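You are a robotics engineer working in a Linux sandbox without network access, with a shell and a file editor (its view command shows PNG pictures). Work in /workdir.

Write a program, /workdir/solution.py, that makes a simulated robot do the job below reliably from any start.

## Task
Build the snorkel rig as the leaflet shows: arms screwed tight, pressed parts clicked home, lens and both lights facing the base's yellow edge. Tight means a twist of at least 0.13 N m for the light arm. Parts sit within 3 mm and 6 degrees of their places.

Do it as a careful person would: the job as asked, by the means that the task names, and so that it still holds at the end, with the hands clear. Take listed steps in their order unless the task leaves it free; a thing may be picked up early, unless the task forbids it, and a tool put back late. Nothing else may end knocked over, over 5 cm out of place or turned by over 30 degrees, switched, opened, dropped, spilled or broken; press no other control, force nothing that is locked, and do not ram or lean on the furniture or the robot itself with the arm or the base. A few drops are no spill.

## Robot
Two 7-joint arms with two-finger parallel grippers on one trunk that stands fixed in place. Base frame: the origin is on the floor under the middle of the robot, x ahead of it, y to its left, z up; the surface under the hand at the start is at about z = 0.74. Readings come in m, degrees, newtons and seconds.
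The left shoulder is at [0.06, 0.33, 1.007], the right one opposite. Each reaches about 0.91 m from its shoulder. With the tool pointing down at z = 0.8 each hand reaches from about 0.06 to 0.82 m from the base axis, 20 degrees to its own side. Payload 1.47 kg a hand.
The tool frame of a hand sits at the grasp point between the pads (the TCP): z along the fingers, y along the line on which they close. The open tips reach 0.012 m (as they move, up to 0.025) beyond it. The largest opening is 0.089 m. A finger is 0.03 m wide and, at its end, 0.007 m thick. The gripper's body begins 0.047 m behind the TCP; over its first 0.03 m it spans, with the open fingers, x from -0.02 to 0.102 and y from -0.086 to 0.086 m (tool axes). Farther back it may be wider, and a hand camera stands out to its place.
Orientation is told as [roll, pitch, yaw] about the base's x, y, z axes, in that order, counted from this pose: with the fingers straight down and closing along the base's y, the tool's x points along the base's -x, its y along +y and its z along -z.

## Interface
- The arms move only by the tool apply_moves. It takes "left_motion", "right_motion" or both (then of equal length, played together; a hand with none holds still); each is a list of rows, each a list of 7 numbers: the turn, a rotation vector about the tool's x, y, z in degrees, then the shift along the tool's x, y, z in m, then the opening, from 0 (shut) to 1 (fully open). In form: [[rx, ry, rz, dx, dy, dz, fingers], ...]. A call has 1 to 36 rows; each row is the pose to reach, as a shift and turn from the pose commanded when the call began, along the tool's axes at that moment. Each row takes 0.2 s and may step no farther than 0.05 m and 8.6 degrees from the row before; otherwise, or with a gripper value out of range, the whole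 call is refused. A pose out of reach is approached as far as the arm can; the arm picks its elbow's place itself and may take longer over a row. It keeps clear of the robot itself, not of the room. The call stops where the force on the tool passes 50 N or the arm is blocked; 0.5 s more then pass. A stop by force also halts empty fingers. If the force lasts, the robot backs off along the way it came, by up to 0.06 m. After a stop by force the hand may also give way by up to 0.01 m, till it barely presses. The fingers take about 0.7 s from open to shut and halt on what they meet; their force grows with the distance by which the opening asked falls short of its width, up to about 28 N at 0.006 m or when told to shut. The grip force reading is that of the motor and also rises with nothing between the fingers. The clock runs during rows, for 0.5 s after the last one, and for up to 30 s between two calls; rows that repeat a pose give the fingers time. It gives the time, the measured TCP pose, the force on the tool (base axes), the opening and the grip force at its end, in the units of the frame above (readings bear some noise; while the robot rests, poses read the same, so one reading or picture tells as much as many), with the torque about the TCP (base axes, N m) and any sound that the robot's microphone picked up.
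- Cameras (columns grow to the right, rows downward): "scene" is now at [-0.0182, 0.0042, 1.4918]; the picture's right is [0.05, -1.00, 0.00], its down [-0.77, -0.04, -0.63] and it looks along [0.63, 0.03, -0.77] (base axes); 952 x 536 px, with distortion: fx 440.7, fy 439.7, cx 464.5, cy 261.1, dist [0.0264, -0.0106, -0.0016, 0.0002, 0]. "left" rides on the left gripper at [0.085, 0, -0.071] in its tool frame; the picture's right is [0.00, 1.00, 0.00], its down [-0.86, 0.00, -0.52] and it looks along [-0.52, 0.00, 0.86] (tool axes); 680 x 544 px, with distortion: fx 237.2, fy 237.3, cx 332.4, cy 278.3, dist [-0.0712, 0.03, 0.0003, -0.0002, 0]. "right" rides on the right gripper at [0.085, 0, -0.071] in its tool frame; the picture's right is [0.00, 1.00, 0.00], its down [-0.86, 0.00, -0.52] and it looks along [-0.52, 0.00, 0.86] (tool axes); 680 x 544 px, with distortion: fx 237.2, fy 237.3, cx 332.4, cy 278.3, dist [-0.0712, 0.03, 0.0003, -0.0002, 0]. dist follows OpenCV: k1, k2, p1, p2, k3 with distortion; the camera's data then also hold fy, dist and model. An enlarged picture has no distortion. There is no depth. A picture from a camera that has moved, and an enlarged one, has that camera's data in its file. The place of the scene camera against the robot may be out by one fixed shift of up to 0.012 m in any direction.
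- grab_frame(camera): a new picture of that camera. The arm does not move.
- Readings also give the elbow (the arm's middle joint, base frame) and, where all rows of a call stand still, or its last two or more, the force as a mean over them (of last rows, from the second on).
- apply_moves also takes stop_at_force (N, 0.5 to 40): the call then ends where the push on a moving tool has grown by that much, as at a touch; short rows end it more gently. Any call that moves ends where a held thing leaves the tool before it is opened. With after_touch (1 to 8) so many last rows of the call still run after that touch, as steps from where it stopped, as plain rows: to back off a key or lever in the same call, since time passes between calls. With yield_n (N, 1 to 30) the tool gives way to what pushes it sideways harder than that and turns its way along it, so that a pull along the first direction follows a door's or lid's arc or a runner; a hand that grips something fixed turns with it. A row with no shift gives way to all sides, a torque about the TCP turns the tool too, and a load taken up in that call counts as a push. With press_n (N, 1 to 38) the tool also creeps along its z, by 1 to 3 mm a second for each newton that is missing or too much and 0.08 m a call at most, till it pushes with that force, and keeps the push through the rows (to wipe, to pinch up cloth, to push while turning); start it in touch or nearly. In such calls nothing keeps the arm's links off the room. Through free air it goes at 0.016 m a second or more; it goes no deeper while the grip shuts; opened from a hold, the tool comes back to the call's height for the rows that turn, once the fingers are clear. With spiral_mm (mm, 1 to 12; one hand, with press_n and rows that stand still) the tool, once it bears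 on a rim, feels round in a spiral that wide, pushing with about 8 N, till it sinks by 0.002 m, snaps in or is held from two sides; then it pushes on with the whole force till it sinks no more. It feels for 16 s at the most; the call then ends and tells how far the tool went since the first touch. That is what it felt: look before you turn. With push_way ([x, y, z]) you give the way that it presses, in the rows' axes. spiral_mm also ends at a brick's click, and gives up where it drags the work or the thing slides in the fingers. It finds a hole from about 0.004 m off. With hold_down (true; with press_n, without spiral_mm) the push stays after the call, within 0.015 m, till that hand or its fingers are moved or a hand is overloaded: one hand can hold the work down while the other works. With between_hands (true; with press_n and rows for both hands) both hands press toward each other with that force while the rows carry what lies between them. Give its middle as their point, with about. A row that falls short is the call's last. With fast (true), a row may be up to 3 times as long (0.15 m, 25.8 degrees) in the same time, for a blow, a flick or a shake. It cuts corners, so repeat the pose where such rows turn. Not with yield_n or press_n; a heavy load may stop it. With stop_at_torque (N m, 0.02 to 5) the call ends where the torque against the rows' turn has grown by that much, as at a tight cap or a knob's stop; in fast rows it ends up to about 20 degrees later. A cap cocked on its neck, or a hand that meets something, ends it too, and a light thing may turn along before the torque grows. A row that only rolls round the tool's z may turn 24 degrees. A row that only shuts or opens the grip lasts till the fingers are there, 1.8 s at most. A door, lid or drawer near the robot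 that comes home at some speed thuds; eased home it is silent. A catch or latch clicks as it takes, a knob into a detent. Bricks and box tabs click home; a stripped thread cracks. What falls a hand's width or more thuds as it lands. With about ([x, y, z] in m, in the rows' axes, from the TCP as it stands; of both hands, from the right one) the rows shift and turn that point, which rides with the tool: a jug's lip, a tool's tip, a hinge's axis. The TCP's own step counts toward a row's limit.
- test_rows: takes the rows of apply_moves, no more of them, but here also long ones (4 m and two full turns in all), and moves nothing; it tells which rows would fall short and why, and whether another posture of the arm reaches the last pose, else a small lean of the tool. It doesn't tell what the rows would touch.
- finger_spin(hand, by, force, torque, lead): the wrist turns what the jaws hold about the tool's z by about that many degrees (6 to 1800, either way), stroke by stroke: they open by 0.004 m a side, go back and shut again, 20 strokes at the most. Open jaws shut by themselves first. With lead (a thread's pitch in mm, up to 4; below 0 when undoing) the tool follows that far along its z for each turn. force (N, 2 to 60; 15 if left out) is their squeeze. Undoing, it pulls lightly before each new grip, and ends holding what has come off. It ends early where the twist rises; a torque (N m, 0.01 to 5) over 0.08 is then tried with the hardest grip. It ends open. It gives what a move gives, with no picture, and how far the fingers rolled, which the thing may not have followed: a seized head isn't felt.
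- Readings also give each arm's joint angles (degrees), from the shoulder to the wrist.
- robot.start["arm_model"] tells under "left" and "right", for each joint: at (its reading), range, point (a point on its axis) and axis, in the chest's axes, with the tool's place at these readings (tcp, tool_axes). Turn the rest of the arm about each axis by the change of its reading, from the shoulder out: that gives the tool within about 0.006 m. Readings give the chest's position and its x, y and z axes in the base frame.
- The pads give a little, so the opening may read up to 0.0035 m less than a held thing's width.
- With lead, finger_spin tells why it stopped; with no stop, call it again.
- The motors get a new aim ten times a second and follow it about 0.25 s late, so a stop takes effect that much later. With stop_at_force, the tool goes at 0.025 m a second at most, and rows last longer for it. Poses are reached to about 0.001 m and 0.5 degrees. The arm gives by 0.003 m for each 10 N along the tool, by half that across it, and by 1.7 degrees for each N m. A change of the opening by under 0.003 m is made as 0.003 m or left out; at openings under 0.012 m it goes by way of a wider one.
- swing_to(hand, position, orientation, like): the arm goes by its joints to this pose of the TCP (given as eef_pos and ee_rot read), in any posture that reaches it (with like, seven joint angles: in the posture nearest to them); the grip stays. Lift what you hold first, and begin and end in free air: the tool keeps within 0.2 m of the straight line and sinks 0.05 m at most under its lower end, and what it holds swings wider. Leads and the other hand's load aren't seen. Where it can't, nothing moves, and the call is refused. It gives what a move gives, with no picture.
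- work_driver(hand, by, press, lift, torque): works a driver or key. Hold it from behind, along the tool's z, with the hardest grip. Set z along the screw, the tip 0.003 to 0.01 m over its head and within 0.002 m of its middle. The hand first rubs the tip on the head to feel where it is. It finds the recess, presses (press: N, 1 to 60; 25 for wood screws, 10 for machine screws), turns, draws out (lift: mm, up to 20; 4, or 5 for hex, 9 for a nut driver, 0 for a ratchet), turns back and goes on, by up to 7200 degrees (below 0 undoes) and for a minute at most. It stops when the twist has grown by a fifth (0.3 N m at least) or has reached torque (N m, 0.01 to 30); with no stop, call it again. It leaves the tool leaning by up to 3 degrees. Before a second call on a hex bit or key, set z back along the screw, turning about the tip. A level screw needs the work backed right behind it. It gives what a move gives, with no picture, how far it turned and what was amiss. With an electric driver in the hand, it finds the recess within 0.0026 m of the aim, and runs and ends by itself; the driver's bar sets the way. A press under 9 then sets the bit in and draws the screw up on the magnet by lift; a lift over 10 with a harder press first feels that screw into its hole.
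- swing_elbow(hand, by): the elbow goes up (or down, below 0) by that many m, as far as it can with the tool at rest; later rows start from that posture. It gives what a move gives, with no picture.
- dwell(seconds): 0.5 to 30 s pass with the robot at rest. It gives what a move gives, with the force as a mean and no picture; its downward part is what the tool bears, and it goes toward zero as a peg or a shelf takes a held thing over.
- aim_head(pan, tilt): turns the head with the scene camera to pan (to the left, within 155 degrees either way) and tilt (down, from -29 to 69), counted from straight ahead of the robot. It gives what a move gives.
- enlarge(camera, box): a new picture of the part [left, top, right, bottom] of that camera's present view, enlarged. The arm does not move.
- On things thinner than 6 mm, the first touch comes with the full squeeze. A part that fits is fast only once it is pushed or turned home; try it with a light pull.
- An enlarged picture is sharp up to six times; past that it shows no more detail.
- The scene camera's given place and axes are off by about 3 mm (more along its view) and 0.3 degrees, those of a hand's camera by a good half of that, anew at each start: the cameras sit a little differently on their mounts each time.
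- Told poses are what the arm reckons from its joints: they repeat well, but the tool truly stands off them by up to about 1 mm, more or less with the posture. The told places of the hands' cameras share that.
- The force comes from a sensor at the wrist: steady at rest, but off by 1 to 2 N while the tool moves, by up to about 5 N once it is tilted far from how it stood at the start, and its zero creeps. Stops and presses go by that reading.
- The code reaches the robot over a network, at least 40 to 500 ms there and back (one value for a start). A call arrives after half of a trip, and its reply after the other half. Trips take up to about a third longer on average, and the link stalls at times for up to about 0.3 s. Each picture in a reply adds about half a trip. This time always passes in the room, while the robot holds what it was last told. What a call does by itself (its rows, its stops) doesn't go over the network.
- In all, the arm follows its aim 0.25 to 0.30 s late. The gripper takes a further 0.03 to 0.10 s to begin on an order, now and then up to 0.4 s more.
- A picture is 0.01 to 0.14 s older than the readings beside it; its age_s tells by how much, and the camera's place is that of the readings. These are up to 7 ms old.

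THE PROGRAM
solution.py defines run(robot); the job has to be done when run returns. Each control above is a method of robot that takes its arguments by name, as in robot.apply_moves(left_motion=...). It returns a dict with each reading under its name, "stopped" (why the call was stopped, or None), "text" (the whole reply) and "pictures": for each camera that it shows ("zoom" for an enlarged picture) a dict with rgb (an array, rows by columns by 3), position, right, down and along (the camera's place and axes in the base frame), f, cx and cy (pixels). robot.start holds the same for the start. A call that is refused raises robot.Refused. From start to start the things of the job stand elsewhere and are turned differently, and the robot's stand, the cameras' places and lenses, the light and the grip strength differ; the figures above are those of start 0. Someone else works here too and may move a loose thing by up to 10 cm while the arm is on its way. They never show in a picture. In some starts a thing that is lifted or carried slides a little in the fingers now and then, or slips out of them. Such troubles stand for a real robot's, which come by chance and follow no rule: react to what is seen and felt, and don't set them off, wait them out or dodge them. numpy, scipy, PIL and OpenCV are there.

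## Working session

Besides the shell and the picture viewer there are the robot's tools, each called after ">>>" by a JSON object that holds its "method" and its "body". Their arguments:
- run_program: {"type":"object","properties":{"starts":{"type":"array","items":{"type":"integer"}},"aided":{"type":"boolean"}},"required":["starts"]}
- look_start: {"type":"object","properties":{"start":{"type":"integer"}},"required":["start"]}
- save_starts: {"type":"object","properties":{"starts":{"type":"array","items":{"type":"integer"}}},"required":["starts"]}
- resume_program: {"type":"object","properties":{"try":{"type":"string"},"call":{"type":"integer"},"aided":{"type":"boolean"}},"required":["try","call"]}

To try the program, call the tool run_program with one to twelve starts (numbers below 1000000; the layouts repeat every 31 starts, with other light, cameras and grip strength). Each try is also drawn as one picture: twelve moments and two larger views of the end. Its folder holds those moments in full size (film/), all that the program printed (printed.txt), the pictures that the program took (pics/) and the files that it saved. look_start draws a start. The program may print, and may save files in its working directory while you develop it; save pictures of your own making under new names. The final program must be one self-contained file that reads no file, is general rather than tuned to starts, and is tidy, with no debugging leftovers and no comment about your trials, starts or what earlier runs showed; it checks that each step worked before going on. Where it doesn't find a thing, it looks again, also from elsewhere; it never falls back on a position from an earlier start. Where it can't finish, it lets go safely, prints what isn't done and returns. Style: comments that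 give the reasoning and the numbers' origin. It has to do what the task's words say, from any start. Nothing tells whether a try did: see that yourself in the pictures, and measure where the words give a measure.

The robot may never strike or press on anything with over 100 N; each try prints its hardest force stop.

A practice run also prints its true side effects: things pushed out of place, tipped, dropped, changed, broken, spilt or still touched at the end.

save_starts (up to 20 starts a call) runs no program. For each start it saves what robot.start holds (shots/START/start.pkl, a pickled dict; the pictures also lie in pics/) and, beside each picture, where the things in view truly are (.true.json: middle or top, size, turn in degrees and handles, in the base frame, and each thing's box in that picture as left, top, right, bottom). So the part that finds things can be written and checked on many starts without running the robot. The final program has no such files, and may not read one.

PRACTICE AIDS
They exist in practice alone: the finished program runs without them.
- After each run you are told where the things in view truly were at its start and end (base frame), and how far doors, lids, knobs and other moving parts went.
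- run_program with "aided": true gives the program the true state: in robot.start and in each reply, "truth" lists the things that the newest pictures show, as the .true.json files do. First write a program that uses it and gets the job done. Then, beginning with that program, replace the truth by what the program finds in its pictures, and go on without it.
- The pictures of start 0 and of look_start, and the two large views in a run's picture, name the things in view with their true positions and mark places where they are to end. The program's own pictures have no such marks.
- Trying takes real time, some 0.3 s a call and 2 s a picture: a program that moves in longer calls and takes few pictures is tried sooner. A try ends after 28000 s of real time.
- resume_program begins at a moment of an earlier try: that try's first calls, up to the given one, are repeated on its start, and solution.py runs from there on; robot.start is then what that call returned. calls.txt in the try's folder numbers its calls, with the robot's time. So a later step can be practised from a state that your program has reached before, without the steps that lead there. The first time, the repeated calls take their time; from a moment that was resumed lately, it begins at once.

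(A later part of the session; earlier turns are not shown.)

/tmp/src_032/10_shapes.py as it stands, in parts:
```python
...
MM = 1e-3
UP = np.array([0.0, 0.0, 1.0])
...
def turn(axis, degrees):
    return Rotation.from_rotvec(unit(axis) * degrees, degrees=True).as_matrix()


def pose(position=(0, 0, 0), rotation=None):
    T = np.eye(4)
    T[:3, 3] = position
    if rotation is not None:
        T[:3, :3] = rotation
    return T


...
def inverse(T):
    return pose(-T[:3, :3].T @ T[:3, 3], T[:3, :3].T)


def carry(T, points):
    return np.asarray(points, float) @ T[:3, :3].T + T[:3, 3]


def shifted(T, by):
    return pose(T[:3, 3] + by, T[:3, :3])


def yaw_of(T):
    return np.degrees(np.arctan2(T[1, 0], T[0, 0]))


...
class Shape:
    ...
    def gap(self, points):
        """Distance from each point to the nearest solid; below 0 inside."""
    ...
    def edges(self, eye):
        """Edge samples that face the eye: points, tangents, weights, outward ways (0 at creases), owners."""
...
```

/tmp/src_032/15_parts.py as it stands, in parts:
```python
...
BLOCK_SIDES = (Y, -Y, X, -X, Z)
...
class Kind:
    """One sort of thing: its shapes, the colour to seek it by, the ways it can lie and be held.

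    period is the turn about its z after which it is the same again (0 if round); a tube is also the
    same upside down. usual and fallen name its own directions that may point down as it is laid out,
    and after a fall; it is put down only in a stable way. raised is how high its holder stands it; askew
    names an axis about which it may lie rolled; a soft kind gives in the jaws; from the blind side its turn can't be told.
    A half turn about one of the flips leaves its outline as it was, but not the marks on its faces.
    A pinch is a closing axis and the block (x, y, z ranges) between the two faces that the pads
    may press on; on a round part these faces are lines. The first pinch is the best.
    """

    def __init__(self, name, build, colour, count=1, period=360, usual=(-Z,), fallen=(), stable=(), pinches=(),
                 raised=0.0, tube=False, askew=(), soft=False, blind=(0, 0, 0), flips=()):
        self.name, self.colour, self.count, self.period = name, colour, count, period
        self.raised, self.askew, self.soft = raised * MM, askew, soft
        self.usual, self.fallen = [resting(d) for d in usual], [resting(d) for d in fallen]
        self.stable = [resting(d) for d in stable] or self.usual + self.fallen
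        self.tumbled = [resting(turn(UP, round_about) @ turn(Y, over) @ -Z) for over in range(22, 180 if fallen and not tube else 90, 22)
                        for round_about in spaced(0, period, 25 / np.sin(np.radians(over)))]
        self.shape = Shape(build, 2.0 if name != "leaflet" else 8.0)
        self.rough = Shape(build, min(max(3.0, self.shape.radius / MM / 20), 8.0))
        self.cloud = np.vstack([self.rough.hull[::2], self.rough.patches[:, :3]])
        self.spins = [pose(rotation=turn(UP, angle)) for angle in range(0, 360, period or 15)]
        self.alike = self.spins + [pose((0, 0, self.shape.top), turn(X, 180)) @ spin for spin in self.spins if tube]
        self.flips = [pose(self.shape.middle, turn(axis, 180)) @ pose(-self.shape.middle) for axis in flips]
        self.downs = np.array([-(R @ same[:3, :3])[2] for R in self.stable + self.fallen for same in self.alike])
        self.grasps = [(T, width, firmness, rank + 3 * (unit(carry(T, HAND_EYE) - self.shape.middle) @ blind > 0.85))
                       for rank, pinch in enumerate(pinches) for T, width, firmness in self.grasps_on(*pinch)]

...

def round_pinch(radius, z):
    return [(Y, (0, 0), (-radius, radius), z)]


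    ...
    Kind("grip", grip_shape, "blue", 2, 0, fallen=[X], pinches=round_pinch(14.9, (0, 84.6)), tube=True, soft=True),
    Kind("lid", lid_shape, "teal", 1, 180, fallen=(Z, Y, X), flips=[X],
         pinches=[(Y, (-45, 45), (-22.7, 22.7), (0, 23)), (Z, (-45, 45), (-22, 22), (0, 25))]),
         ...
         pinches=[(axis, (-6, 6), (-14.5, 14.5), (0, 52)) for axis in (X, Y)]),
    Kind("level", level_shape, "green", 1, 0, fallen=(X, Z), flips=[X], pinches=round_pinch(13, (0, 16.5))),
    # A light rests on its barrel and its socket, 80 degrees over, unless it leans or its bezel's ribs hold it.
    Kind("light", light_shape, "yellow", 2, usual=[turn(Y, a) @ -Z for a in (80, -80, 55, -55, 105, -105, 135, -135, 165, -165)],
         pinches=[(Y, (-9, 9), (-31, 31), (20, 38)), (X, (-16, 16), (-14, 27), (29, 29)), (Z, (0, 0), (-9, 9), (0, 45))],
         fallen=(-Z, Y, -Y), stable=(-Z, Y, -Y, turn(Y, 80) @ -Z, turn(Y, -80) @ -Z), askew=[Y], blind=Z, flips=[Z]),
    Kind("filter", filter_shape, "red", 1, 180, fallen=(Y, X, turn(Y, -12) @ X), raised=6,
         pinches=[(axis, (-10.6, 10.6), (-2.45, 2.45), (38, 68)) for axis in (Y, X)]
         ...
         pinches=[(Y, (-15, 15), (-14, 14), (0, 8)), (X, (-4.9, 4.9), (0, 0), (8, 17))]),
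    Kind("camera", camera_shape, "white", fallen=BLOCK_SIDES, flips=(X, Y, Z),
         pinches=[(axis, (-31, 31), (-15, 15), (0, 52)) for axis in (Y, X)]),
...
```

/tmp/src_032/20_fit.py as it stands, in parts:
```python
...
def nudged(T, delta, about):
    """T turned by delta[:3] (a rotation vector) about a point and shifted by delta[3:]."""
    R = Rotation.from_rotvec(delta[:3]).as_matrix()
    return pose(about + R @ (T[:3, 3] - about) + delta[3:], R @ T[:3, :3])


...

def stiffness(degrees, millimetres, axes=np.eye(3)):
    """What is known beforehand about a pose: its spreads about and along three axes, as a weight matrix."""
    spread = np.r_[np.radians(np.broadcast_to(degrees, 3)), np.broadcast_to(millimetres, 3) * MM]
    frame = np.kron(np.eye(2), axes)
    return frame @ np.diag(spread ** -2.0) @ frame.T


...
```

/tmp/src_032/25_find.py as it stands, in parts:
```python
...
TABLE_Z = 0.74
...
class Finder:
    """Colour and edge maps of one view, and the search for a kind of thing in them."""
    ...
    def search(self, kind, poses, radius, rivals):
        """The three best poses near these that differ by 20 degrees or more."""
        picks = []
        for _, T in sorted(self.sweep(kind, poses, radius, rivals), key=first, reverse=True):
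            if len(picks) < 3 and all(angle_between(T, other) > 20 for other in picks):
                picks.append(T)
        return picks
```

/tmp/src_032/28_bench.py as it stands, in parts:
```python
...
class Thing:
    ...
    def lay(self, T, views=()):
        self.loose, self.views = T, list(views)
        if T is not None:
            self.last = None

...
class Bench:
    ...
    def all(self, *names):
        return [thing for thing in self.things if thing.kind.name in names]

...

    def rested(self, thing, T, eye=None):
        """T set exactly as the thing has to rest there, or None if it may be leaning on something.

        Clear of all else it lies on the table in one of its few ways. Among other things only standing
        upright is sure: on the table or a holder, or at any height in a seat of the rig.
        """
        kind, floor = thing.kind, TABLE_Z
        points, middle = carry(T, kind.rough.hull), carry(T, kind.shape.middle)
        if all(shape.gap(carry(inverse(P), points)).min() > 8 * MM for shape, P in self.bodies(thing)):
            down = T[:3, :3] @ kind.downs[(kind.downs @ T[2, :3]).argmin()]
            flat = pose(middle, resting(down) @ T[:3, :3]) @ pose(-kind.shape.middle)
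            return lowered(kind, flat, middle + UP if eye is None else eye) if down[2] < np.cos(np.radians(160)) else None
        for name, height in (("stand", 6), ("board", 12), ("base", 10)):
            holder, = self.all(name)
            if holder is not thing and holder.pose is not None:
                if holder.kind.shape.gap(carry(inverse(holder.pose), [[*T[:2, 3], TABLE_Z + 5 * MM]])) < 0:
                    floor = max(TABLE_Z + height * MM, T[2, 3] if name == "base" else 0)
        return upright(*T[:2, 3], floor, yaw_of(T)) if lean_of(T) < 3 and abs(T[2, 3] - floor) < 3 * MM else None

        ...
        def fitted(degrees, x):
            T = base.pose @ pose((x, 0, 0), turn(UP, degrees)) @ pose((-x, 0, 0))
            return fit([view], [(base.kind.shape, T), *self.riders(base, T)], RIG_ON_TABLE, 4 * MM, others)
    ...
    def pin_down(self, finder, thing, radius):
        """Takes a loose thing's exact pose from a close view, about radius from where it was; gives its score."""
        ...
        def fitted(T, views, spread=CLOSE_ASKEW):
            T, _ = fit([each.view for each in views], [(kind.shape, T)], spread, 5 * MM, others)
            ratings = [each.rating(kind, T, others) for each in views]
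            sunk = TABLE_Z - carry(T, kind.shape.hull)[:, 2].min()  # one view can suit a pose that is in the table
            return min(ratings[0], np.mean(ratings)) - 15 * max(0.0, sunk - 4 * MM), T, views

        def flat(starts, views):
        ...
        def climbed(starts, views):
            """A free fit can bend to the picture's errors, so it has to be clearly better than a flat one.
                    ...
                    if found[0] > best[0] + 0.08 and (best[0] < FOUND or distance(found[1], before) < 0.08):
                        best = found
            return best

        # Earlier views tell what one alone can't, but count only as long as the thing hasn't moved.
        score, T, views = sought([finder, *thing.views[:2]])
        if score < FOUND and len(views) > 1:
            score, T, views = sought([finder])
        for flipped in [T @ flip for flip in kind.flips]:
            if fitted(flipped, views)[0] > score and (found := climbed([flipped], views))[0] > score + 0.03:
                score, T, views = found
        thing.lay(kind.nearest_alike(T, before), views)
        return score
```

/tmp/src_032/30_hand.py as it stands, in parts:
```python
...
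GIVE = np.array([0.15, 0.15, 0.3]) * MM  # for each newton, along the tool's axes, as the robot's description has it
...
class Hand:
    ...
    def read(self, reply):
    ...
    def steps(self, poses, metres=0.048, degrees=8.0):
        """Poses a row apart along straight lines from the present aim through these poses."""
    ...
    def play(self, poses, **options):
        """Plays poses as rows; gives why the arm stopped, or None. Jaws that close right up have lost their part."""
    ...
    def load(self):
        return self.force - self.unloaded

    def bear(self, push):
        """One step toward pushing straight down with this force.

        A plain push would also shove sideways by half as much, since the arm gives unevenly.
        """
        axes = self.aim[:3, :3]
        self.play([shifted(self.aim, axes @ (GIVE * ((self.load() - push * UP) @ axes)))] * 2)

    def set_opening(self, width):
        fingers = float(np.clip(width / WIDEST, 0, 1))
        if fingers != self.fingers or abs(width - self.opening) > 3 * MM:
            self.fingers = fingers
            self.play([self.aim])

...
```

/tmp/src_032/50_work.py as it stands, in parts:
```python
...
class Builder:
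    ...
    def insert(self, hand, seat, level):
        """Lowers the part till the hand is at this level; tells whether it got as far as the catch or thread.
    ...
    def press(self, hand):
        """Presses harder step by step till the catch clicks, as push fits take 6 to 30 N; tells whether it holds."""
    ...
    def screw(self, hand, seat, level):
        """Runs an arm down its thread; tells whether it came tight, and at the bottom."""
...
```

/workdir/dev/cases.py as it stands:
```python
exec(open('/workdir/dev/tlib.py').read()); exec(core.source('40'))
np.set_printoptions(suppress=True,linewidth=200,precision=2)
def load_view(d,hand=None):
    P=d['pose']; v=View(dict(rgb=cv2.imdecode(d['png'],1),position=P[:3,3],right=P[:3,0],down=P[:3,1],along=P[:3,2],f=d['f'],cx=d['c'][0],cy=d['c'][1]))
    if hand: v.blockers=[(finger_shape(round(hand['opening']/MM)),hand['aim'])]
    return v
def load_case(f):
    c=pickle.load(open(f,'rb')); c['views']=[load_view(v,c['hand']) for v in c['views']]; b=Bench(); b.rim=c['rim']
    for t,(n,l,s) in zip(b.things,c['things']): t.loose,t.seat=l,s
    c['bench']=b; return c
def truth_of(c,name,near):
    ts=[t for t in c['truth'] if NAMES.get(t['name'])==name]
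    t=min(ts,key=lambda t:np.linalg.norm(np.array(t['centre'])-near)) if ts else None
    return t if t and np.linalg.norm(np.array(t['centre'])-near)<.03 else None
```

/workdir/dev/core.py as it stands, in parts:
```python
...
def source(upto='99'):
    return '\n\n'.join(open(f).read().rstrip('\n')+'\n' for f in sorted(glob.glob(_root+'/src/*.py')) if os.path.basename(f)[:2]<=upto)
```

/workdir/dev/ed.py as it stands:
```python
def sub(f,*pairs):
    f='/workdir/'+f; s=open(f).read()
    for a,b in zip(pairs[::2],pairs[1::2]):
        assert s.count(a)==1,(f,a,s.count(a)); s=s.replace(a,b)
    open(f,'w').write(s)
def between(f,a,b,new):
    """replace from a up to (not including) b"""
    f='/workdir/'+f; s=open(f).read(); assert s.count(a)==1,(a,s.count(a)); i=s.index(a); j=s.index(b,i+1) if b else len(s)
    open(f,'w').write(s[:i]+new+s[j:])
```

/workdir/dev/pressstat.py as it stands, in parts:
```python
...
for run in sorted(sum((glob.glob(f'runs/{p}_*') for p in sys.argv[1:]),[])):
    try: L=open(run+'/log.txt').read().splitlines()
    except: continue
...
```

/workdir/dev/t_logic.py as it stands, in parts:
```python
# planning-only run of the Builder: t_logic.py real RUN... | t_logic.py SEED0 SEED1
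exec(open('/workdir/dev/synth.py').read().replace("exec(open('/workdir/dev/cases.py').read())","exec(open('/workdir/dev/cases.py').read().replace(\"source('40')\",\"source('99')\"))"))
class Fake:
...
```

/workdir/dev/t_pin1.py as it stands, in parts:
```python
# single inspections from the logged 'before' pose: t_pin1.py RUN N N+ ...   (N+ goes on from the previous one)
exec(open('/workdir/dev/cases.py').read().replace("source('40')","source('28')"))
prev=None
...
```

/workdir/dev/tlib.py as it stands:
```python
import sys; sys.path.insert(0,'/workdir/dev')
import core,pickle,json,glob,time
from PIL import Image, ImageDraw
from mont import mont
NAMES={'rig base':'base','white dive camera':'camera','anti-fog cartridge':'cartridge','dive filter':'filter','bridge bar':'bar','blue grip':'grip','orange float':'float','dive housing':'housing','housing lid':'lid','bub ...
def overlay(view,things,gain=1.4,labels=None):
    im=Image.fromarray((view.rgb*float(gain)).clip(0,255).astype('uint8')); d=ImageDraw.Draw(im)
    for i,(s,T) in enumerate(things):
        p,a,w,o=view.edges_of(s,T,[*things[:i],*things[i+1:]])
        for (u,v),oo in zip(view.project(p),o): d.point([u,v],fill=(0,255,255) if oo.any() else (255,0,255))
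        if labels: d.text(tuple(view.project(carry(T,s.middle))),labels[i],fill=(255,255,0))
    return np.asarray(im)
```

```bash
cd /workdir; cp -r src /tmp/src_032b; cat > dev/t_roll.py <<'EOF'
# replays the looks at lights; prints the roll, old against new
exec(open('/workdir/dev/cases.py').read().replace("source('40')","source('28')"))
import os
def roll(T): return np.degrees(np.arctan2(T[2,0],T[2,2]))
part,parts=int(sys.argv[1]),int(sys.argv[2]); out=[]
runs=sorted(sum((glob.glob(f'runs/{p}*') for p in sys.argv[4:]),[]))[part::parts]
for run_ in runs:
    log=open(run_+'/log.txt').read().splitlines(); prev=None; seq=None
    for f_ in sorted(glob.glob(f'{run_}/cases/*_in_light.pkl')):
        n=int(f_.split('/')[-1][:3]); i=next((i for i,l in enumerate(log) if l.endswith(f'#{n}')),None)
        if i is None or (run_.endswith('030_start20') and 58<n<120 or run_.endswith('030_start20') and n>130): continue
        nv=int(re.search(r' n(\d) ',log[i]).group(1)); close='l  d[' in log[i] or 'r  d[' in log[i]
        c=load_case(f_); b=c['bench']; t=b.things[c['index']]; v=c['views'][0]
        if c['T'] is None: continue
        cont=prev and prev[0]==c['index'] and nv>1
        t.lay(prev[1] if cont else c['before'],prev[2] if cont else [])
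        t0=time.time(); r=b.pin_down(Finder(v,c['hand']['rgb'],t.middle,1.2*MM),t,.008 if close else .025); prev=(c['index'],t.pose,t.views)
        if not cont: seq=dict(run=run_[5:],steps=[]); out.append(seq)
        nxt=[]
        for l in log[i+1:]:
            if 'inspect light' in l: break
            nxt+=re.findall('PECK|STUCK|verify light|slipped|moved',l)
            if 'verify light' in l: break
        seq['steps'].append(dict(n=n,old=c['T'],new=t.pose,r=r,dt=time.time()-t0,oldroll=roll(c['T']),newroll=roll(t.pose))); seq['end']=nxt
pickle.dump(out,open(f'/tmp/roll_{sys.argv[3]}_{part}.pkl','wb'))
EOF
cat > dev/t_roll_show.py <<'EOF'
import pickle,sys,glob,numpy as np
S=sum((pickle.load(open(f,'rb')) for f in sorted(glob.glob(f'/tmp/roll_{sys.argv[1]}_*.pkl'))),[])
def ang(A,B): return np.degrees(np.arccos(np.clip((np.trace(A[:3,:3].T@B[:3,:3])-1)/2,-1,1)))
nd=0
for s in sorted(S,key=lambda s:s['run']):
    l=s['steps'][-1]; bad=any(e in('PECK','STUCK') for e in s['end']); d=ang(l['old'],l['new'])
    if d>4 or bad or len(sys.argv)>2:
        print(s['run'].replace('_start',' '),'#%d'%s['steps'][0]['n'],' '.join(f"{x['oldroll']:.0f}>{x['newroll']:.0f}({x['r']:.2f})" for x in s['steps']),''.join(e[0] for e in s['end']),'DIFF%.0f'%d if d>4 else '')
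T=[x['dt'] for s in S for x in s['steps']]; print(len(S),'seqs',len(T),'looks, mean %.1fs max %.1fs'%(np.mean(T),max(T)))
EOF
export OMP_NUM_THREADS=1; (time python3 dev/t_roll.py 0 2 a 030 031 032) 2>&1 | grep real & python3 dev/t_roll.py 1 2 a 030 031 032; wait; python3 dev/t_roll_show.py a
```

```text
real	6m38.683s
030 21 #113 81>81(0.93) 80>80(0.90) 81>81(0.89) Pv 
030 28 #102 80>80(0.93) 80>80(0.87) 80>80(0.79) 80>80(0.90) Pv 
031 108 #130 80>80(0.91) 80>80(0.92) 80>80(0.92) PS 
031 110 #124 80>80(0.93) 80>80(0.77) Pv 
031 51 #111 80>80(0.90) 80>80(0.85) PSv 
032 124 #123 17>17(0.93) 16>16(0.93) 17>17(0.93) SS 
032 124 #142 80>80(0.85) 80>80(0.82) 80>80(0.81) 80>80(0.83) PSPS 
032 128 #110 80>80(0.90) 80>80(0.83) 80>80(0.87) 80>80(0.89) Sv 
032 129 #109 80>80(0.91) 80>80(0.92) 80>80(0.86) Pv 
032 129 #124 80>80(0.90) 78>78(0.82) 80>80(0.85) Pv 
032 132 #106 20>20(0.96) 20>20(0.90) 20>20(0.72) SS 
032 132 #129 32>32(0.94) 32>32(0.79) 28>28(0.87) SSSSSS 
032 133 #111 80>80(0.91) 80>80(0.90) 80>80(0.87) 80>80(0.88) SS 
032 133 #131 63>63(0.97) 63>63(0.95) 63>63(0.90) Pv 
032 136 #120 -0>-0(0.96) 0>0(0.96) -0>-0(0.95) Pv 
032 143 #115 81>81(0.87) 80>80(0.64) 80>80(0.77) PSv 
143 seqs 392 looks, mean 2.1s max 10.9s
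```

```bash
cd /workdir; cat dev/ov.py; cat dev/mont.py; cat > dev/ovs.py <<'EOF'
import sys,glob; sys.path.insert(0,'/workdir/dev')
from PIL import Image, ImageDraw
cols=int(sys.argv[1]); W,H=1500//cols,int(1500//cols*.72); items=[]
for a in sys.argv[2:]:
    run,ns=a.split(':'); p,s=run.split('_')
    for n in ns.split(','): items.append((f'{s}#{n}',glob.glob(f'/workdir/runs/{p}_start{s}/ov/{int(n):03d}_*')[0]))
im=Image.new('RGB',(W*cols,H*-(-len(items)//cols)))
for i,(l,f) in enumerate(items):
    t=Image.open(f).convert('RGB'); t=t.resize((W,int(W*t.height/t.width)),Image.LANCZOS); o=(t.height-H)//2; t=t.crop((0,o,W,o+H)); ImageDraw.Draw(t).text((4,4),l,fill=(255,0,0)); im.paste(t,(i%cols*W,i//cols*H))
im.save('/workdir/pics/m.png')
EOF
python3 dev/ovs.py 4 030_21:113,115 030_28:102,105 031_108:130,132 031_110:124,125 031_51:111,112 032_129:109,111,124,126 032_133:111,114,131,133 032_143:115,117
```

```text
import sys,glob; sys.path.insert(0,'/workdir/dev')
from mont import *
run=sys.argv[1]; idx=list(eval(sys.argv[2])) if ',' in sys.argv[2] or 'range' in sys.argv[2] else [int(sys.argv[2])]
fs=[glob.glob(f'runs/{run}/ov/{i:03d}_*')[0] for i in idx]
cols=int(sys.argv[3]) if len(sys.argv)>3 else 2
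mont([Image.open(f) for f in fs],'pics/m.png',cols=cols,w=min(680,1500//cols) if cols>1 else 1400,gain=1.0,labels=['']*len(fs))
import sys,pickle,numpy as np
from PIL import Image, ImageDraw
def mont(ims,out,cols=2,w=680,gain=1.3,labels=None):
    h=int(w*0.8); rows=(len(ims)+cols-1)//cols
    W=Image.new('RGB',(cols*w,rows*h))
    for i,a in enumerate(ims):
        im=Image.fromarray((np.asarray(a)[...,:3].astype(float)*gain).clip(0,255).astype('uint8')); im.thumbnail((w,h),Image.LANCZOS)
        ImageDraw.Draw(im).text((4,4),str(labels[i] if labels else i),fill=(255,255,0))
        W.paste(im,((i%cols)*w,(i//cols)*h))
    W.save(out)
if __name__=='__main__':
    log=pickle.load(open(sys.argv[1],'rb')); idx=eval(sys.argv[2]); idx=list(idx)
    mont([log[i]['pic']['rgb'] for i in idx],'pics/m.png',cols=int(sys.argv[3]) if len(sys.argv)>3 else 2,labels=idx,gain=1.5)
```

View /workdir/pics/m.png

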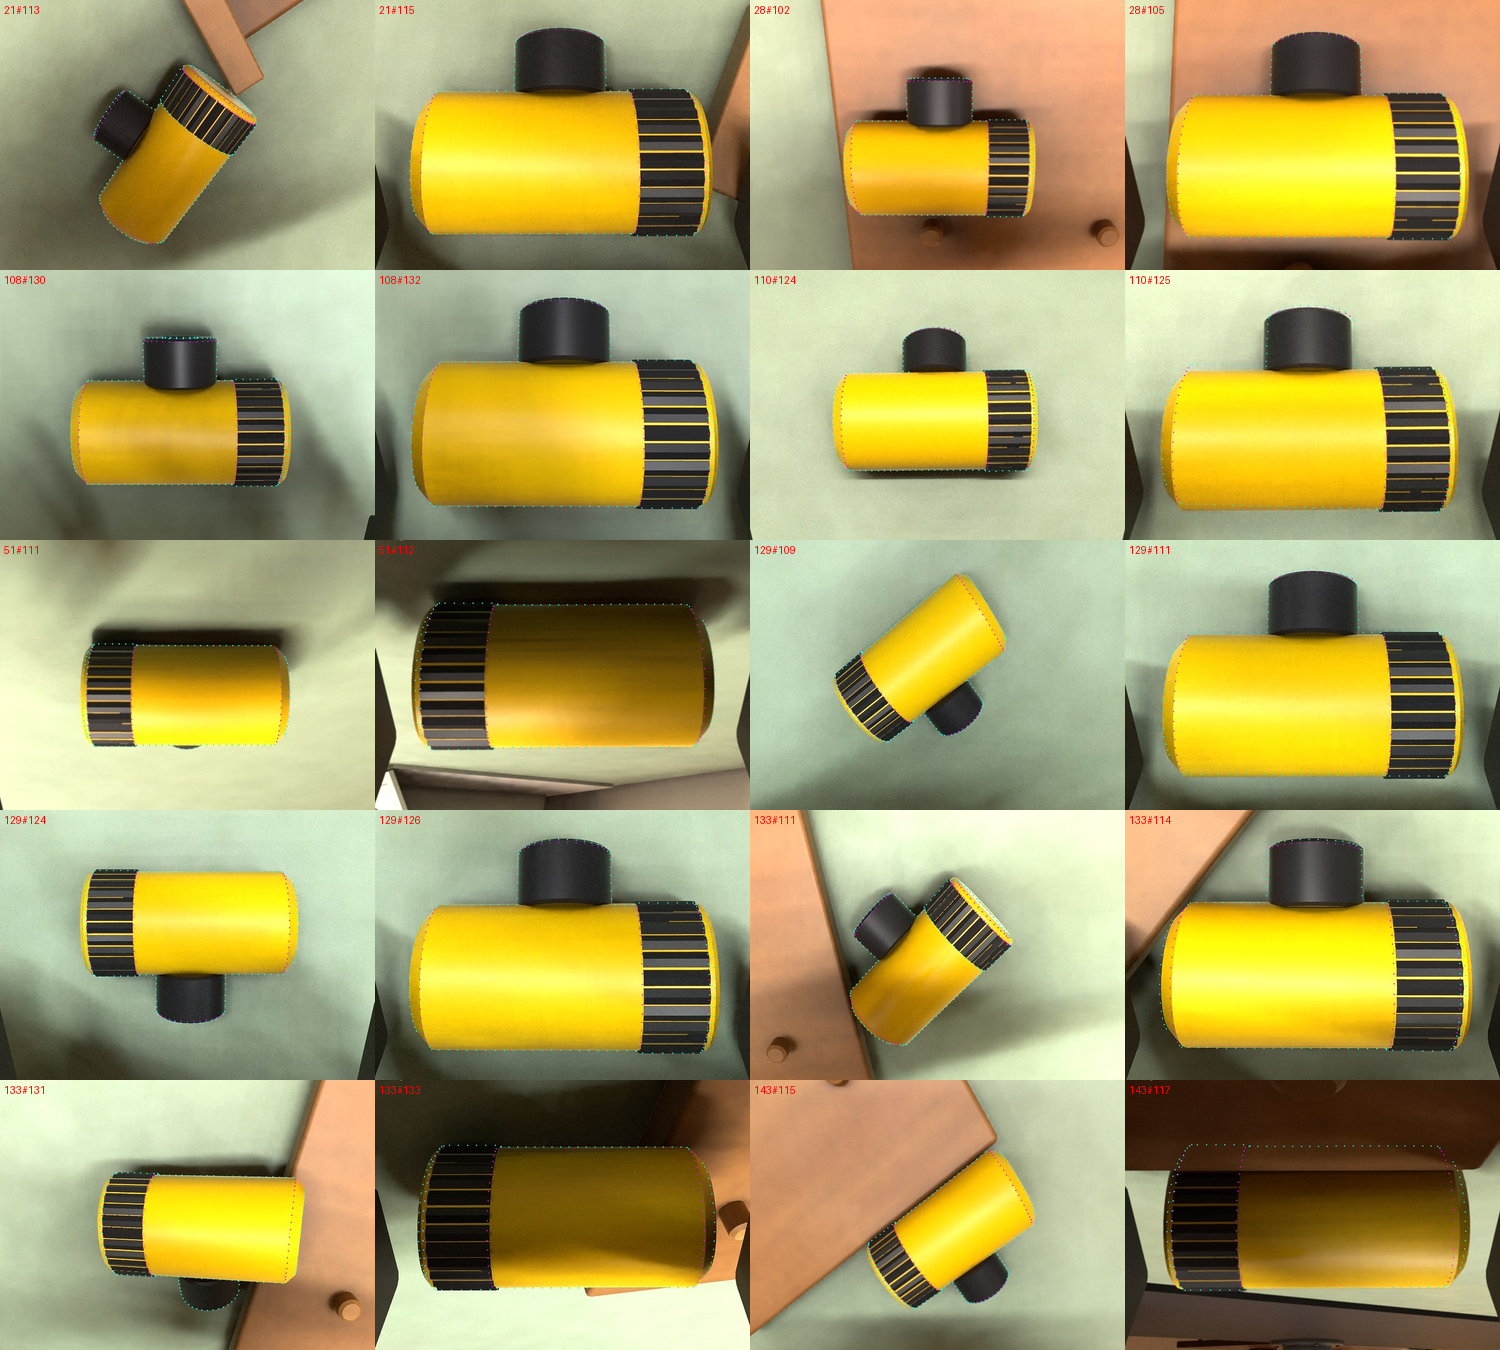

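```bash
cd /workdir; python3 - <<'EOF'
exec(open('/workdir/dev/ed.py').read())
sub('src/15_parts.py','''    # A light rests on its barrel and its socket, 80 degrees over, unless it leans or its bezel's ribs hold it.
    Kind("light", light_shape, "yellow", 2, usual=[turn(Y, a) @ -Z for a in (80, -80, 55, -55, 105, -105, 135, -135, 165, -165)],
         pinches=[(Y, (-9, 9), (-31, 31), (20, 38)), (X, (-16, 16), (-14, 27), (29, 29)), (Z, (0, 0), (-9, 9), (0, 45))],
         fallen=(-Z, Y, -Y), stable=(-Z, Y, -Y, turn(Y, 80) @ -Z, turn(Y, -80) @ -Z), askew=[Y], blind=Z, flips=[Z]),
''','''    # A light rests on its barrel and its socket, 80 degrees over, unless it leans or one of 16 flats round it holds it.
    Kind("light", light_shape, "yellow", 2, usual=rolled(80, 55, 101, 124, 146, 169), stable=(-Z, Y, -Y, *rolled(80)),
         fallen=(-Z, Y, -Y, *rolled(101, 124, 146, 169)), askew=[Y], blind=Z, likenesses=[180 * Z, 22 * Y, -22 * Y],
         pinches=[(Y, (-9, 9), (-31, 31), (20, 38)), (X, (-16, 16), (-14, 27), (29, 29)), (Z, (0, 0), (-9, 9), (0, 45))]),
''','''def round_pinch(radius, z):
''','''def rolled(*degrees):
    """The directions of a part that point down when it has rolled so far about its y, to either side."""
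    return [turn(Y, side * angle) @ -Z for angle in degrees for side in (1, -1)]


def round_pinch(radius, z):
''','''fallen=(Z, Y, X), flips=[X],''','''fallen=(Z, Y, X), likenesses=[180 * X],''',
'''fallen=(X, Z), flips=[X],''','''fallen=(X, Z), likenesses=[180 * X],''',
'''fallen=BLOCK_SIDES, flips=(X, Y, Z),''','''fallen=BLOCK_SIDES, likenesses=180 * np.eye(3),''',
'''blind=(0, 0, 0), flips=()):''','''blind=(0, 0, 0), likenesses=()):''',
'''        self.flips = [pose(self.shape.middle, turn(axis, 180)) @ pose(-self.shape.middle) for axis in flips]
''','''        self.likenesses = [nudged(np.eye(4), np.r_[np.radians(each), 0, 0, 0], self.shape.middle) for each in likenesses]
''','''    A half turn about one of the flips leaves its outline as it was, but not the marks on its faces.
''','''    likenesses are turns (rotation vectors) that leave its outline much as it was, but not the marks on its faces.
''')
sub('src/28_bench.py','''        for flipped in [T @ flip for flip in kind.flips]:
            if fitted(flipped, views)[0] > score and (found := climbed([flipped], views))[0] > score + 0.03:
''','''        for turned in [T @ likeness for likeness in kind.likenesses]:
            if fitted(turned, views)[0] > score and (found := climbed([turned], views))[0] > score + 0.03:
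''','''            sunk = TABLE_Z - carry(T, kind.shape.hull)[:, 2].min()  # one view can suit a pose that is in the table
            return min(ratings[0], np.mean(ratings)) - 15 * max(0.0, sunk - 4 * MM), T, views
''','''            # One view can suit a pose that is in the table, above all if that hides a part which is hard to see.
            return min(ratings[0], np.mean(ratings)) - 15 * max(0.0, self.sunk(kind, T) - 4 * MM), T, views
''','''    def rested(self, thing, T, eye=None):
''','''    def sunk(self, kind, T):
        """How deep a part at this pose would reach into the table, or into the board well inside its edges."""
        points, (board,) = carry(T, kind.shape.hull), self.all("board")
        floor = np.full(len(points), TABLE_Z)
        if board.pose is not None and kind.grasps:
            halfway = np.c_[points[:, :2], floor + 6 * MM]
            floor += 12 * MM * (board.kind.shape.gap(carry(inverse(board.pose), halfway)) < -4 * MM)
        return (floor - points[:, 2]).max()

    def rested(self, thing, T, eye=None):
''')
EOF
grep -n "def nudged" -A4 src/20_fit.py | head -3; sed -n 1,60p src/10_shapes.py | grep -n "^def \|^[A-Z]" ; cat dev/core.py; sed -n '/def gap/,/def edges/p' src/10_shapes.py; grep -n "flips" src/*.py dev/*.py
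```

```text
119:def nudged(T, delta, about):
120-    """T turned by delta[:3] (a rotation vector) about a point and shifted by delta[3:]."""
121-    R = Rotation.from_rotvec(delta[:3]).as_matrix()
5:MM = 1e-3
6:UP = np.array([0.0, 0.0, 1.0])
9:def unit(v):
14:def turn(axis, degrees):
18:def pose(position=(0, 0, 0), rotation=None):
26:def upright(x, y, z, yaw=0.0):
30:def inverse(T):
34:def carry(T, points):
38:def shifted(T, by):
42:def yaw_of(T):
46:def lean_of(T):
50:def angle_between(A, B):
54:def distance(A, B):
58:def wrapped(degrees, period=360.0):
import glob,os
_root=os.path.dirname(os.path.dirname(os.path.abspath(__file__)))
def source(upto='99'):
    return '\n\n'.join(open(f).read().rstrip('\n')+'\n' for f in sorted(glob.glob(_root+'/src/*.py')) if os.path.basename(f)[:2]<=upto)
    def gap(self, points):
        """Distance from each point to the nearest solid; below 0 inside."""
        best = np.full(len(points), np.inf)
        for solid in self.solids:
            d, axis = np.abs(points - solid[:3]), int(solid[6])
            if axis >= 0:
                i, j = (axis + 1) % 3, (axis + 2) % 3
                d = np.c_[np.hypot(d[:, i], d[:, j]) - solid[3 + i], d[:, axis] - solid[3 + axis]]
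            else:
                d = d - solid[3:6]
            best = np.minimum(best, np.linalg.norm(np.maximum(d, 0), axis=1) + np.minimum(d.max(1), 0))
        return best

    def edges(self, eye):
dev/t_flip.py:6:    r=[F.rating(k,fit([v],[(k.shape,P)],CLOSE_ASKEW,5*MM,others)[0],others) for P in [T]+[T@fl for fl in k.flips]]
```

```bash
cd /workdir; python3 - <<'EOF'
s=open('src/20_fit.py').read()
a=s.index('def nudged('); b=s.index('def stiffness(')
block=s[a:b]; open('src/20_fit.py','w').write(s[:a]+s[b:])
t=open('src/10_shapes.py').read(); i=t.index('def yaw_of(')
open('src/10_shapes.py','w').write(t[:i]+block+t[i:])
EOF
export OMP_NUM_THREADS=1; python3 dev/t_roll.py 0 2 b 032_start124 032_start132 & python3 dev/t_roll.py 1 2 b 032_start124 032_start132; wait; python3 dev/t_roll_show.py b all
```

```text
032 124 #123 17>80(0.91) 16>80(0.93) 17>80(0.92) SS DIFF62
032 124 #133 80>101(0.92)  DIFF21
032 124 #134 80>101(0.91) 80>101(0.85) 80>101(0.86) 80>101(0.83)  DIFF21
032 124 #139 80>101(0.94) 80>101(0.91) 102>102(0.86) m 
032 124 #142 80>101(0.87) 80>101(0.83) 80>101(0.82) 80>101(0.88) PSPS DIFF21
032 124 #155 0>0(0.90)  
032 124 #156 -0>-0(0.92) -0>-0(0.88) -0>-0(0.89) -0>-0(0.90) v 
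032 124 #164 80>80(0.92) 74>74(0.84) 80>80(0.84) v 
032 132 #106 20>80(0.93) 20>80(0.88) 20>80(0.71) SS DIFF60
032 132 #116 80>80(0.95)  
032 132 #117 80>80(0.92) 80>80(0.71) 80>80(0.74) 80>80(0.75)  
032 132 #122 80>80(0.94) 80>80(0.92) 80>80(0.92) v 
032 132 #129 32>81(0.92) 32>79(0.76) 28>81(0.85) SSSSSS DIFF53
032 132 #163 80>80(0.92)  
032 132 #164 80>80(0.91) 80>80(0.80) 80>80(0.78) 80>80(0.88)  
032 132 #169 80>80(0.96) 80>80(0.95) 80>80(0.95) v 
16 seqs 45 looks, mean 3.4s max 13.3s
```

```bash
cd /workdir; export OMP_NUM_THREADS=1; (python3 dev/t_roll.py 0 2 b 029 030 031 032 & python3 dev/t_roll.py 1 2 b 029 030 031 032; wait; python3 dev/t_roll_show.py b > /tmp/roll_b.txt) > /tmp/roll_b.err 2>&1 &
cd /workdir; W=130 dev/lg 032_start133 | awk '$1+0>=1300 && $1+0<=1372' | cut -c1-120 | head -50
```

```text
1309c493 go l [604 -263 1018]y-8l[-7 -49] 10s 
1309c496 hold light w61.9 d[0 0.1 -0.1]r[-0.1 -0.2 -0.6] [0.93] #115
1309c496 rig d[0.5 2 -1 ]r[-0.1 0 -0.5] met0.68/7 #116
1309c496 mouth arm d[0.3 -1.5 -0.3]r[0 0 0] met0.81 #117
1319c498 apply l d[0.3 -0.2 1.9] F[0.1, -0.1, 1.3] Tz0.01 w61.9 FORCE 
1320c499 apply l d[0.2 -0.2 1.8] F[0.0, 0.0, 2.9] Tz0.0 w61.9 
1322c500 apply l d[0.4 -0.5 1.7] F[-1.1, 0.8, 5.4] Tz0.01 w61.9 
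1324c501 apply l d[0.3 -0.3 1.6] F[-1.0, -0.3, 8.4] Tz0.02 w61.9 
1325c502 apply l d[0.3 -0.6 1.6] F[-3.8, 3.4, 11.8] Tz0.05 w61.9 
1326c503 apply l d[0.3 -0.5 1.5] F[-5.0, 3.2, 15.0] Tz0.05 w61.9 
1328c504 apply l d[0 -0.3 1.3] F[-5.3, 3.6, 18.8] Tz0.06 w61.9 
1329c505 apply l d[-0.2 0.2 1.3] F[0.6, -2.3, 13.1] Tz0.0 w61.9 
1331c506 apply l d[-0.1 0.2 1.5] F[0.7, -1.9, 10.3] Tz0.02 w61.9 
1332c507 apply l d[-0.1 0.3 1.5] F[2.7, -3.5, 6.9] Tz0.01 w61.9 
1334c508 apply l d[-0.1 0 1.6] F[2.3, -2.1, 4.9] Tz-0.01 w61.9 
1334c508 STUCK
1340c512 go l [605 -263 1017]y-10l[-8 -49] 2s 
1340c515 hold light w61.9 d[0 0 -0.1]r[-0.2 -0.2 -0.2] [0.92] #118
1340c515 rig d[0.5 0.1 0.3]r[-0.1 0 0.2] met0.77/7 #119
1340c515 mouth arm d[0.3 -1.4 -0.3]r[0 0 0] met0.82 #120
1350c517 apply l d[0.1 0.5 7.8] F[0.2, 0.0, -0.8] Tz0.0 w61.9 FORCE 
1351c518 apply l d[0.2 0.5 8.7] F[-0.3, 0.4, -0.9] Tz0.02 w61.9 
1354c519 apply l d[-0.3 0.8 1.4] F[-0.3, 0.7, 3.6] Tz0.03 w61.9 
1355c520 apply l d[-0.3 0.9 1.3] F[-0.4, 0.9, 4.8] Tz0.02 w61.9 
1356c521 apply l d[-0.3 0.8 1.3] F[-2.1, 2.0, 5.9] Tz0.04 w61.9 
1358c522 apply l d[-0.3 0.8 1.3] F[-2.7, 2.9, 9.1] Tz0.06 w61.9 
1360c523 apply l d[-0.3 0.9 1.2] F[-3.7, 2.6, 12.2] Tz0.05 w61.9 
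1361c524 apply l d[-0.4 0.9 1.1] F[-4.3, 3.3, 15.2] Tz0.05 w61.9 
1363c525 apply l d[-0.5 0.9 1 ] F[-4.9, 3.9, 18.3] Tz0.06 w61.9 
1364c526 apply l d[-0.6 1.3 1 ] F[-0.4, -0.8, 13.8] Tz0.0 w61.9 
1366c527 apply l d[-0.4 1.6 1.2] F[1.6, -2.5, 9.7] Tz-0.04 w61.9 
1367c528 apply l d[-0.5 1.6 1.3] F[3.2, -3.1, 6.6] Tz-0.04 w61.9 
1368c529 apply l d[-0.5 1.5 1.3] F[2.1, -2.4, 5.6] Tz-0.03 w61.9 
1368c529 STUCK
1372c531 TROUBLE the light doesn't go in
1372c531 ===== light [-100 0 207.5] cpu252
```

```bash
cd /workdir; cat > dev/pressstat2.py <<'EOF'
import re,sys,glob
import numpy as np
for want in ('housing','level','light'):
  res=[]
  for run in sorted(sum((glob.glob(f'runs/{p}_*') for p in sys.argv[1:]),[])):
    try: L=open(run+'/log.txt').read().splitlines()
    except: continue
    kind=None; seq=[]
    for l in L:
        m=re.search(r'===== (\w+)',l)
        if m: kind=m.group(1); seq=[]
        if kind!=want: continue
        if ' go ' in l: seq=[]
        m=re.search(r'apply [lr].* d\[\s*(\S+)\s+(\S+)\s+(\S+?)\s*\] F\[(\S+), (\S+), (\S+)\]',l)
        if m:
            seq.append([float(v) for v in m.groups()])
            if 'snap' in l and len(seq)>2:
                res.append((seq[-2][2]-seq[-1][2],seq[-3][2]-seq[-2][2],seq[-2][5],seq[-1][5],run[5:].replace('_start',' '))); seq=[]
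  res.sort(reverse=True); print(want,len(res),'median drop %.1f'%np.median([r[0] for r in res]))
  print('  ',' | '.join(f'{r[4]}: {r[1]:.1f},{r[0]:.1f} {r[2]:.0f}>{r[3]:.0f}' for r in res[:8]))
  res.sort(key=lambda r:-r[1]); print('  ',' | '.join(f'{r[4]}: {r[1]:.1f},{r[0]:.1f} {r[2]:.0f}>{r[3]:.0f}' for r in res[:4]))
EOF
python3 dev/pressstat2.py 02 025 026 027 028 029 030 031 032; head -c 600 runs/032_start132/calls.txt; ls runs/032_start132
```

```text
housing 52 median drop 0.9
   029 70: 0.2,1.3 20>24 | 029 76: 0.1,1.3 18>22 | 032 125: 0.1,1.3 18>22 | 032 143: 0.2,1.2 20>24 | 029 75: 0.1,1.2 16>20 | 031 60: 0.0,1.2 20>25 | 029 69: 0.1,1.2 18>21 | 031 103: 0.2,1.1 24>27
   032 124: 0.5,0.6 19>23 | 030 27: 0.4,0.7 20>24 | 030 22: 0.4,0.9 13>18 | 028 66: 0.2,1.0 18>22
level 50 median drop 1.1
   028 65: 0.3,2.0 13>16 | 030 26: 0.1,1.9 18>22 | 032 128: 0.1,1.6 17>21 | 031 106: 0.2,1.5 19>23 | 031 96: 0.2,1.4 17>20 | 030 22: 0.1,1.3 16>18 | 028 64: 0.1,1.3 19>21 | 029 77: 0.1,1.3 12>18
   031 111: 0.4,0.7 12>19 | 030 23: 0.4,1.0 12>17 | 028 65: 0.3,2.0 13>16 | 031 96: 0.2,1.4 17>20
light 97 median drop 1.1
   029 77: 0.2,1.6 17>19 | 030 23: 0.2,1.5 17>21 | 032 125: 0.1,1.5 17>21 | 031 104: 0.1,1.4 16>18 | 029 71: 0.0,1.4 13>18 | 028 64: 0.3,1.4 19>22 | 032 140: 0.2,1.4 19>21 | 029 71: 0.1,1.4 19>22
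   030 27: 0.5,1.3 18>22 | 029 68: 0.4,1.1 19>21 | 028 64: 0.3,1.1 12>15 | 032 143: 0.3,1.0 20>24
1 0.1 s enlarge
2 0.3 s enlarge
3 4.1 s apply_moves
4 9.1 s swing_to
5 9.2 s enlarge
6 9.4 s enlarge
7 14.5 s apply_moves
8 20.2 s swing_to
9 21.3 s aim_head
10 21.4 s grab_frame
11 21.6 s enlarge
12 21.7 s enlarge
13 21.9 s enlarge
14 22.1 s enlarge
15 45.3 s test_rows
16 49.2 s apply_moves
17 50.3 s apply_moves
18 50.4 s enlarge
19 56.5 s apply_moves
20 57.6 s apply_moves
21 57.7 s enlarge
22 63.4 s enlarge
23 66.7 s apply_moves
24 66.9 s test_rows
25 69.1 s apply_moves
26 69.2 s enlarge
27 71.4 s apply_moves
28 74.0 s apply_moves
29 74.1 s enlarge
30 75.4 s apply_moves
31 76.9 s apply_movescalls.txt
cases
film
film.png
log.txt
ov
pics
printed.txt
solution.py
```

```bash
cd /workdir; python3 - <<'EOF'
exec(open('/workdir/dev/ed.py').read())
between('src/30_hand.py','    def bear(self, push):','    def set_opening(','''    def bear(self, push):
        """Comes to push straight down with this force, unless a click or a give of 3 mm comes first; tells whether it did.

        A plain push would also shove sideways by half as much, since the arm gives unevenly. And the force
        changes by only a fifth to a half of what that give promises, so it is felt for in steps.
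        """
        start, heard, axes = self.pose, self.clicked, self.aim[:3, :3]
        for _ in range(14):
            wanted = self.load()[2] + np.clip(1.6 * (push - self.load()[2]), -25, 10)
            self.play([shifted(self.aim, axes @ (GIVE * ((self.load() - wanted * UP) @ axes)))] * 2)
            if self.clicked != heard or abs(self.pose - start)[2, 3] > 3 * MM:
                break
            if abs(push - self.load()[2]) < 1.5:
                return True
        return False

''')
between('src/50_work.py','    def press(self, hand):','    def screw(','''    def press(self, hand):
        """Presses till the catch clicks, as push fits take 6 to 30 N; tells whether it holds.

        If no click is heard a pull has to tell; 4.5 N is too little to raise the base.
        """
        if not hand.clicked:
            hand.bear(33)
        hand.bear(0)
        holds = hand.clicked or hand.bear(-4.5)
        if holds and not hand.clicked:
            hand.bear(0)
        return holds

''')
EOF
grep -n "bear" src/*.py dev/t_mock.py dev/trace.py | grep -v bearing; sed -n '/def between/,$p' dev/ed.py; sed -n '/def bear/,/def set_opening/p' src/30_hand.py | tail -4; sed -n '/def press/,/def screw/p' src/50_work.py | tail -5
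```

```text
src/25_find.py:153:        """How well the picture bears out the kind at this pose (0..1), and how much of it is in sight."""
src/28_bench.py:65:        self.mistaken = []  # (kind, place) of finds that a close look didn't bear out
src/30_hand.py:221:    def bear(self, push):
src/50_work.py:328:                hand.bear(0)
src/50_work.py:507:                hand.bear(0)
src/50_work.py:521:            hand.bear(33)
src/50_work.py:522:        hand.bear(0)
src/50_work.py:523:        holds = hand.clicked or hand.bear(-4.5)
src/50_work.py:525:            hand.bear(0)
def between(f,a,b,new):
    """replace from a up to (not including) b"""
    f='/workdir/'+f; s=open(f).read(); assert s.count(a)==1,(a,s.count(a)); i=s.index(a); j=s.index(b,i+1) if b else len(s)
    open(f,'w').write(s[:i]+new+s[j:])
                return True
        return False

    def set_opening(self, width):
        if holds and not hand.clicked:
            hand.bear(0)
        return holds

    def screw(self, hand, seat, level):
```

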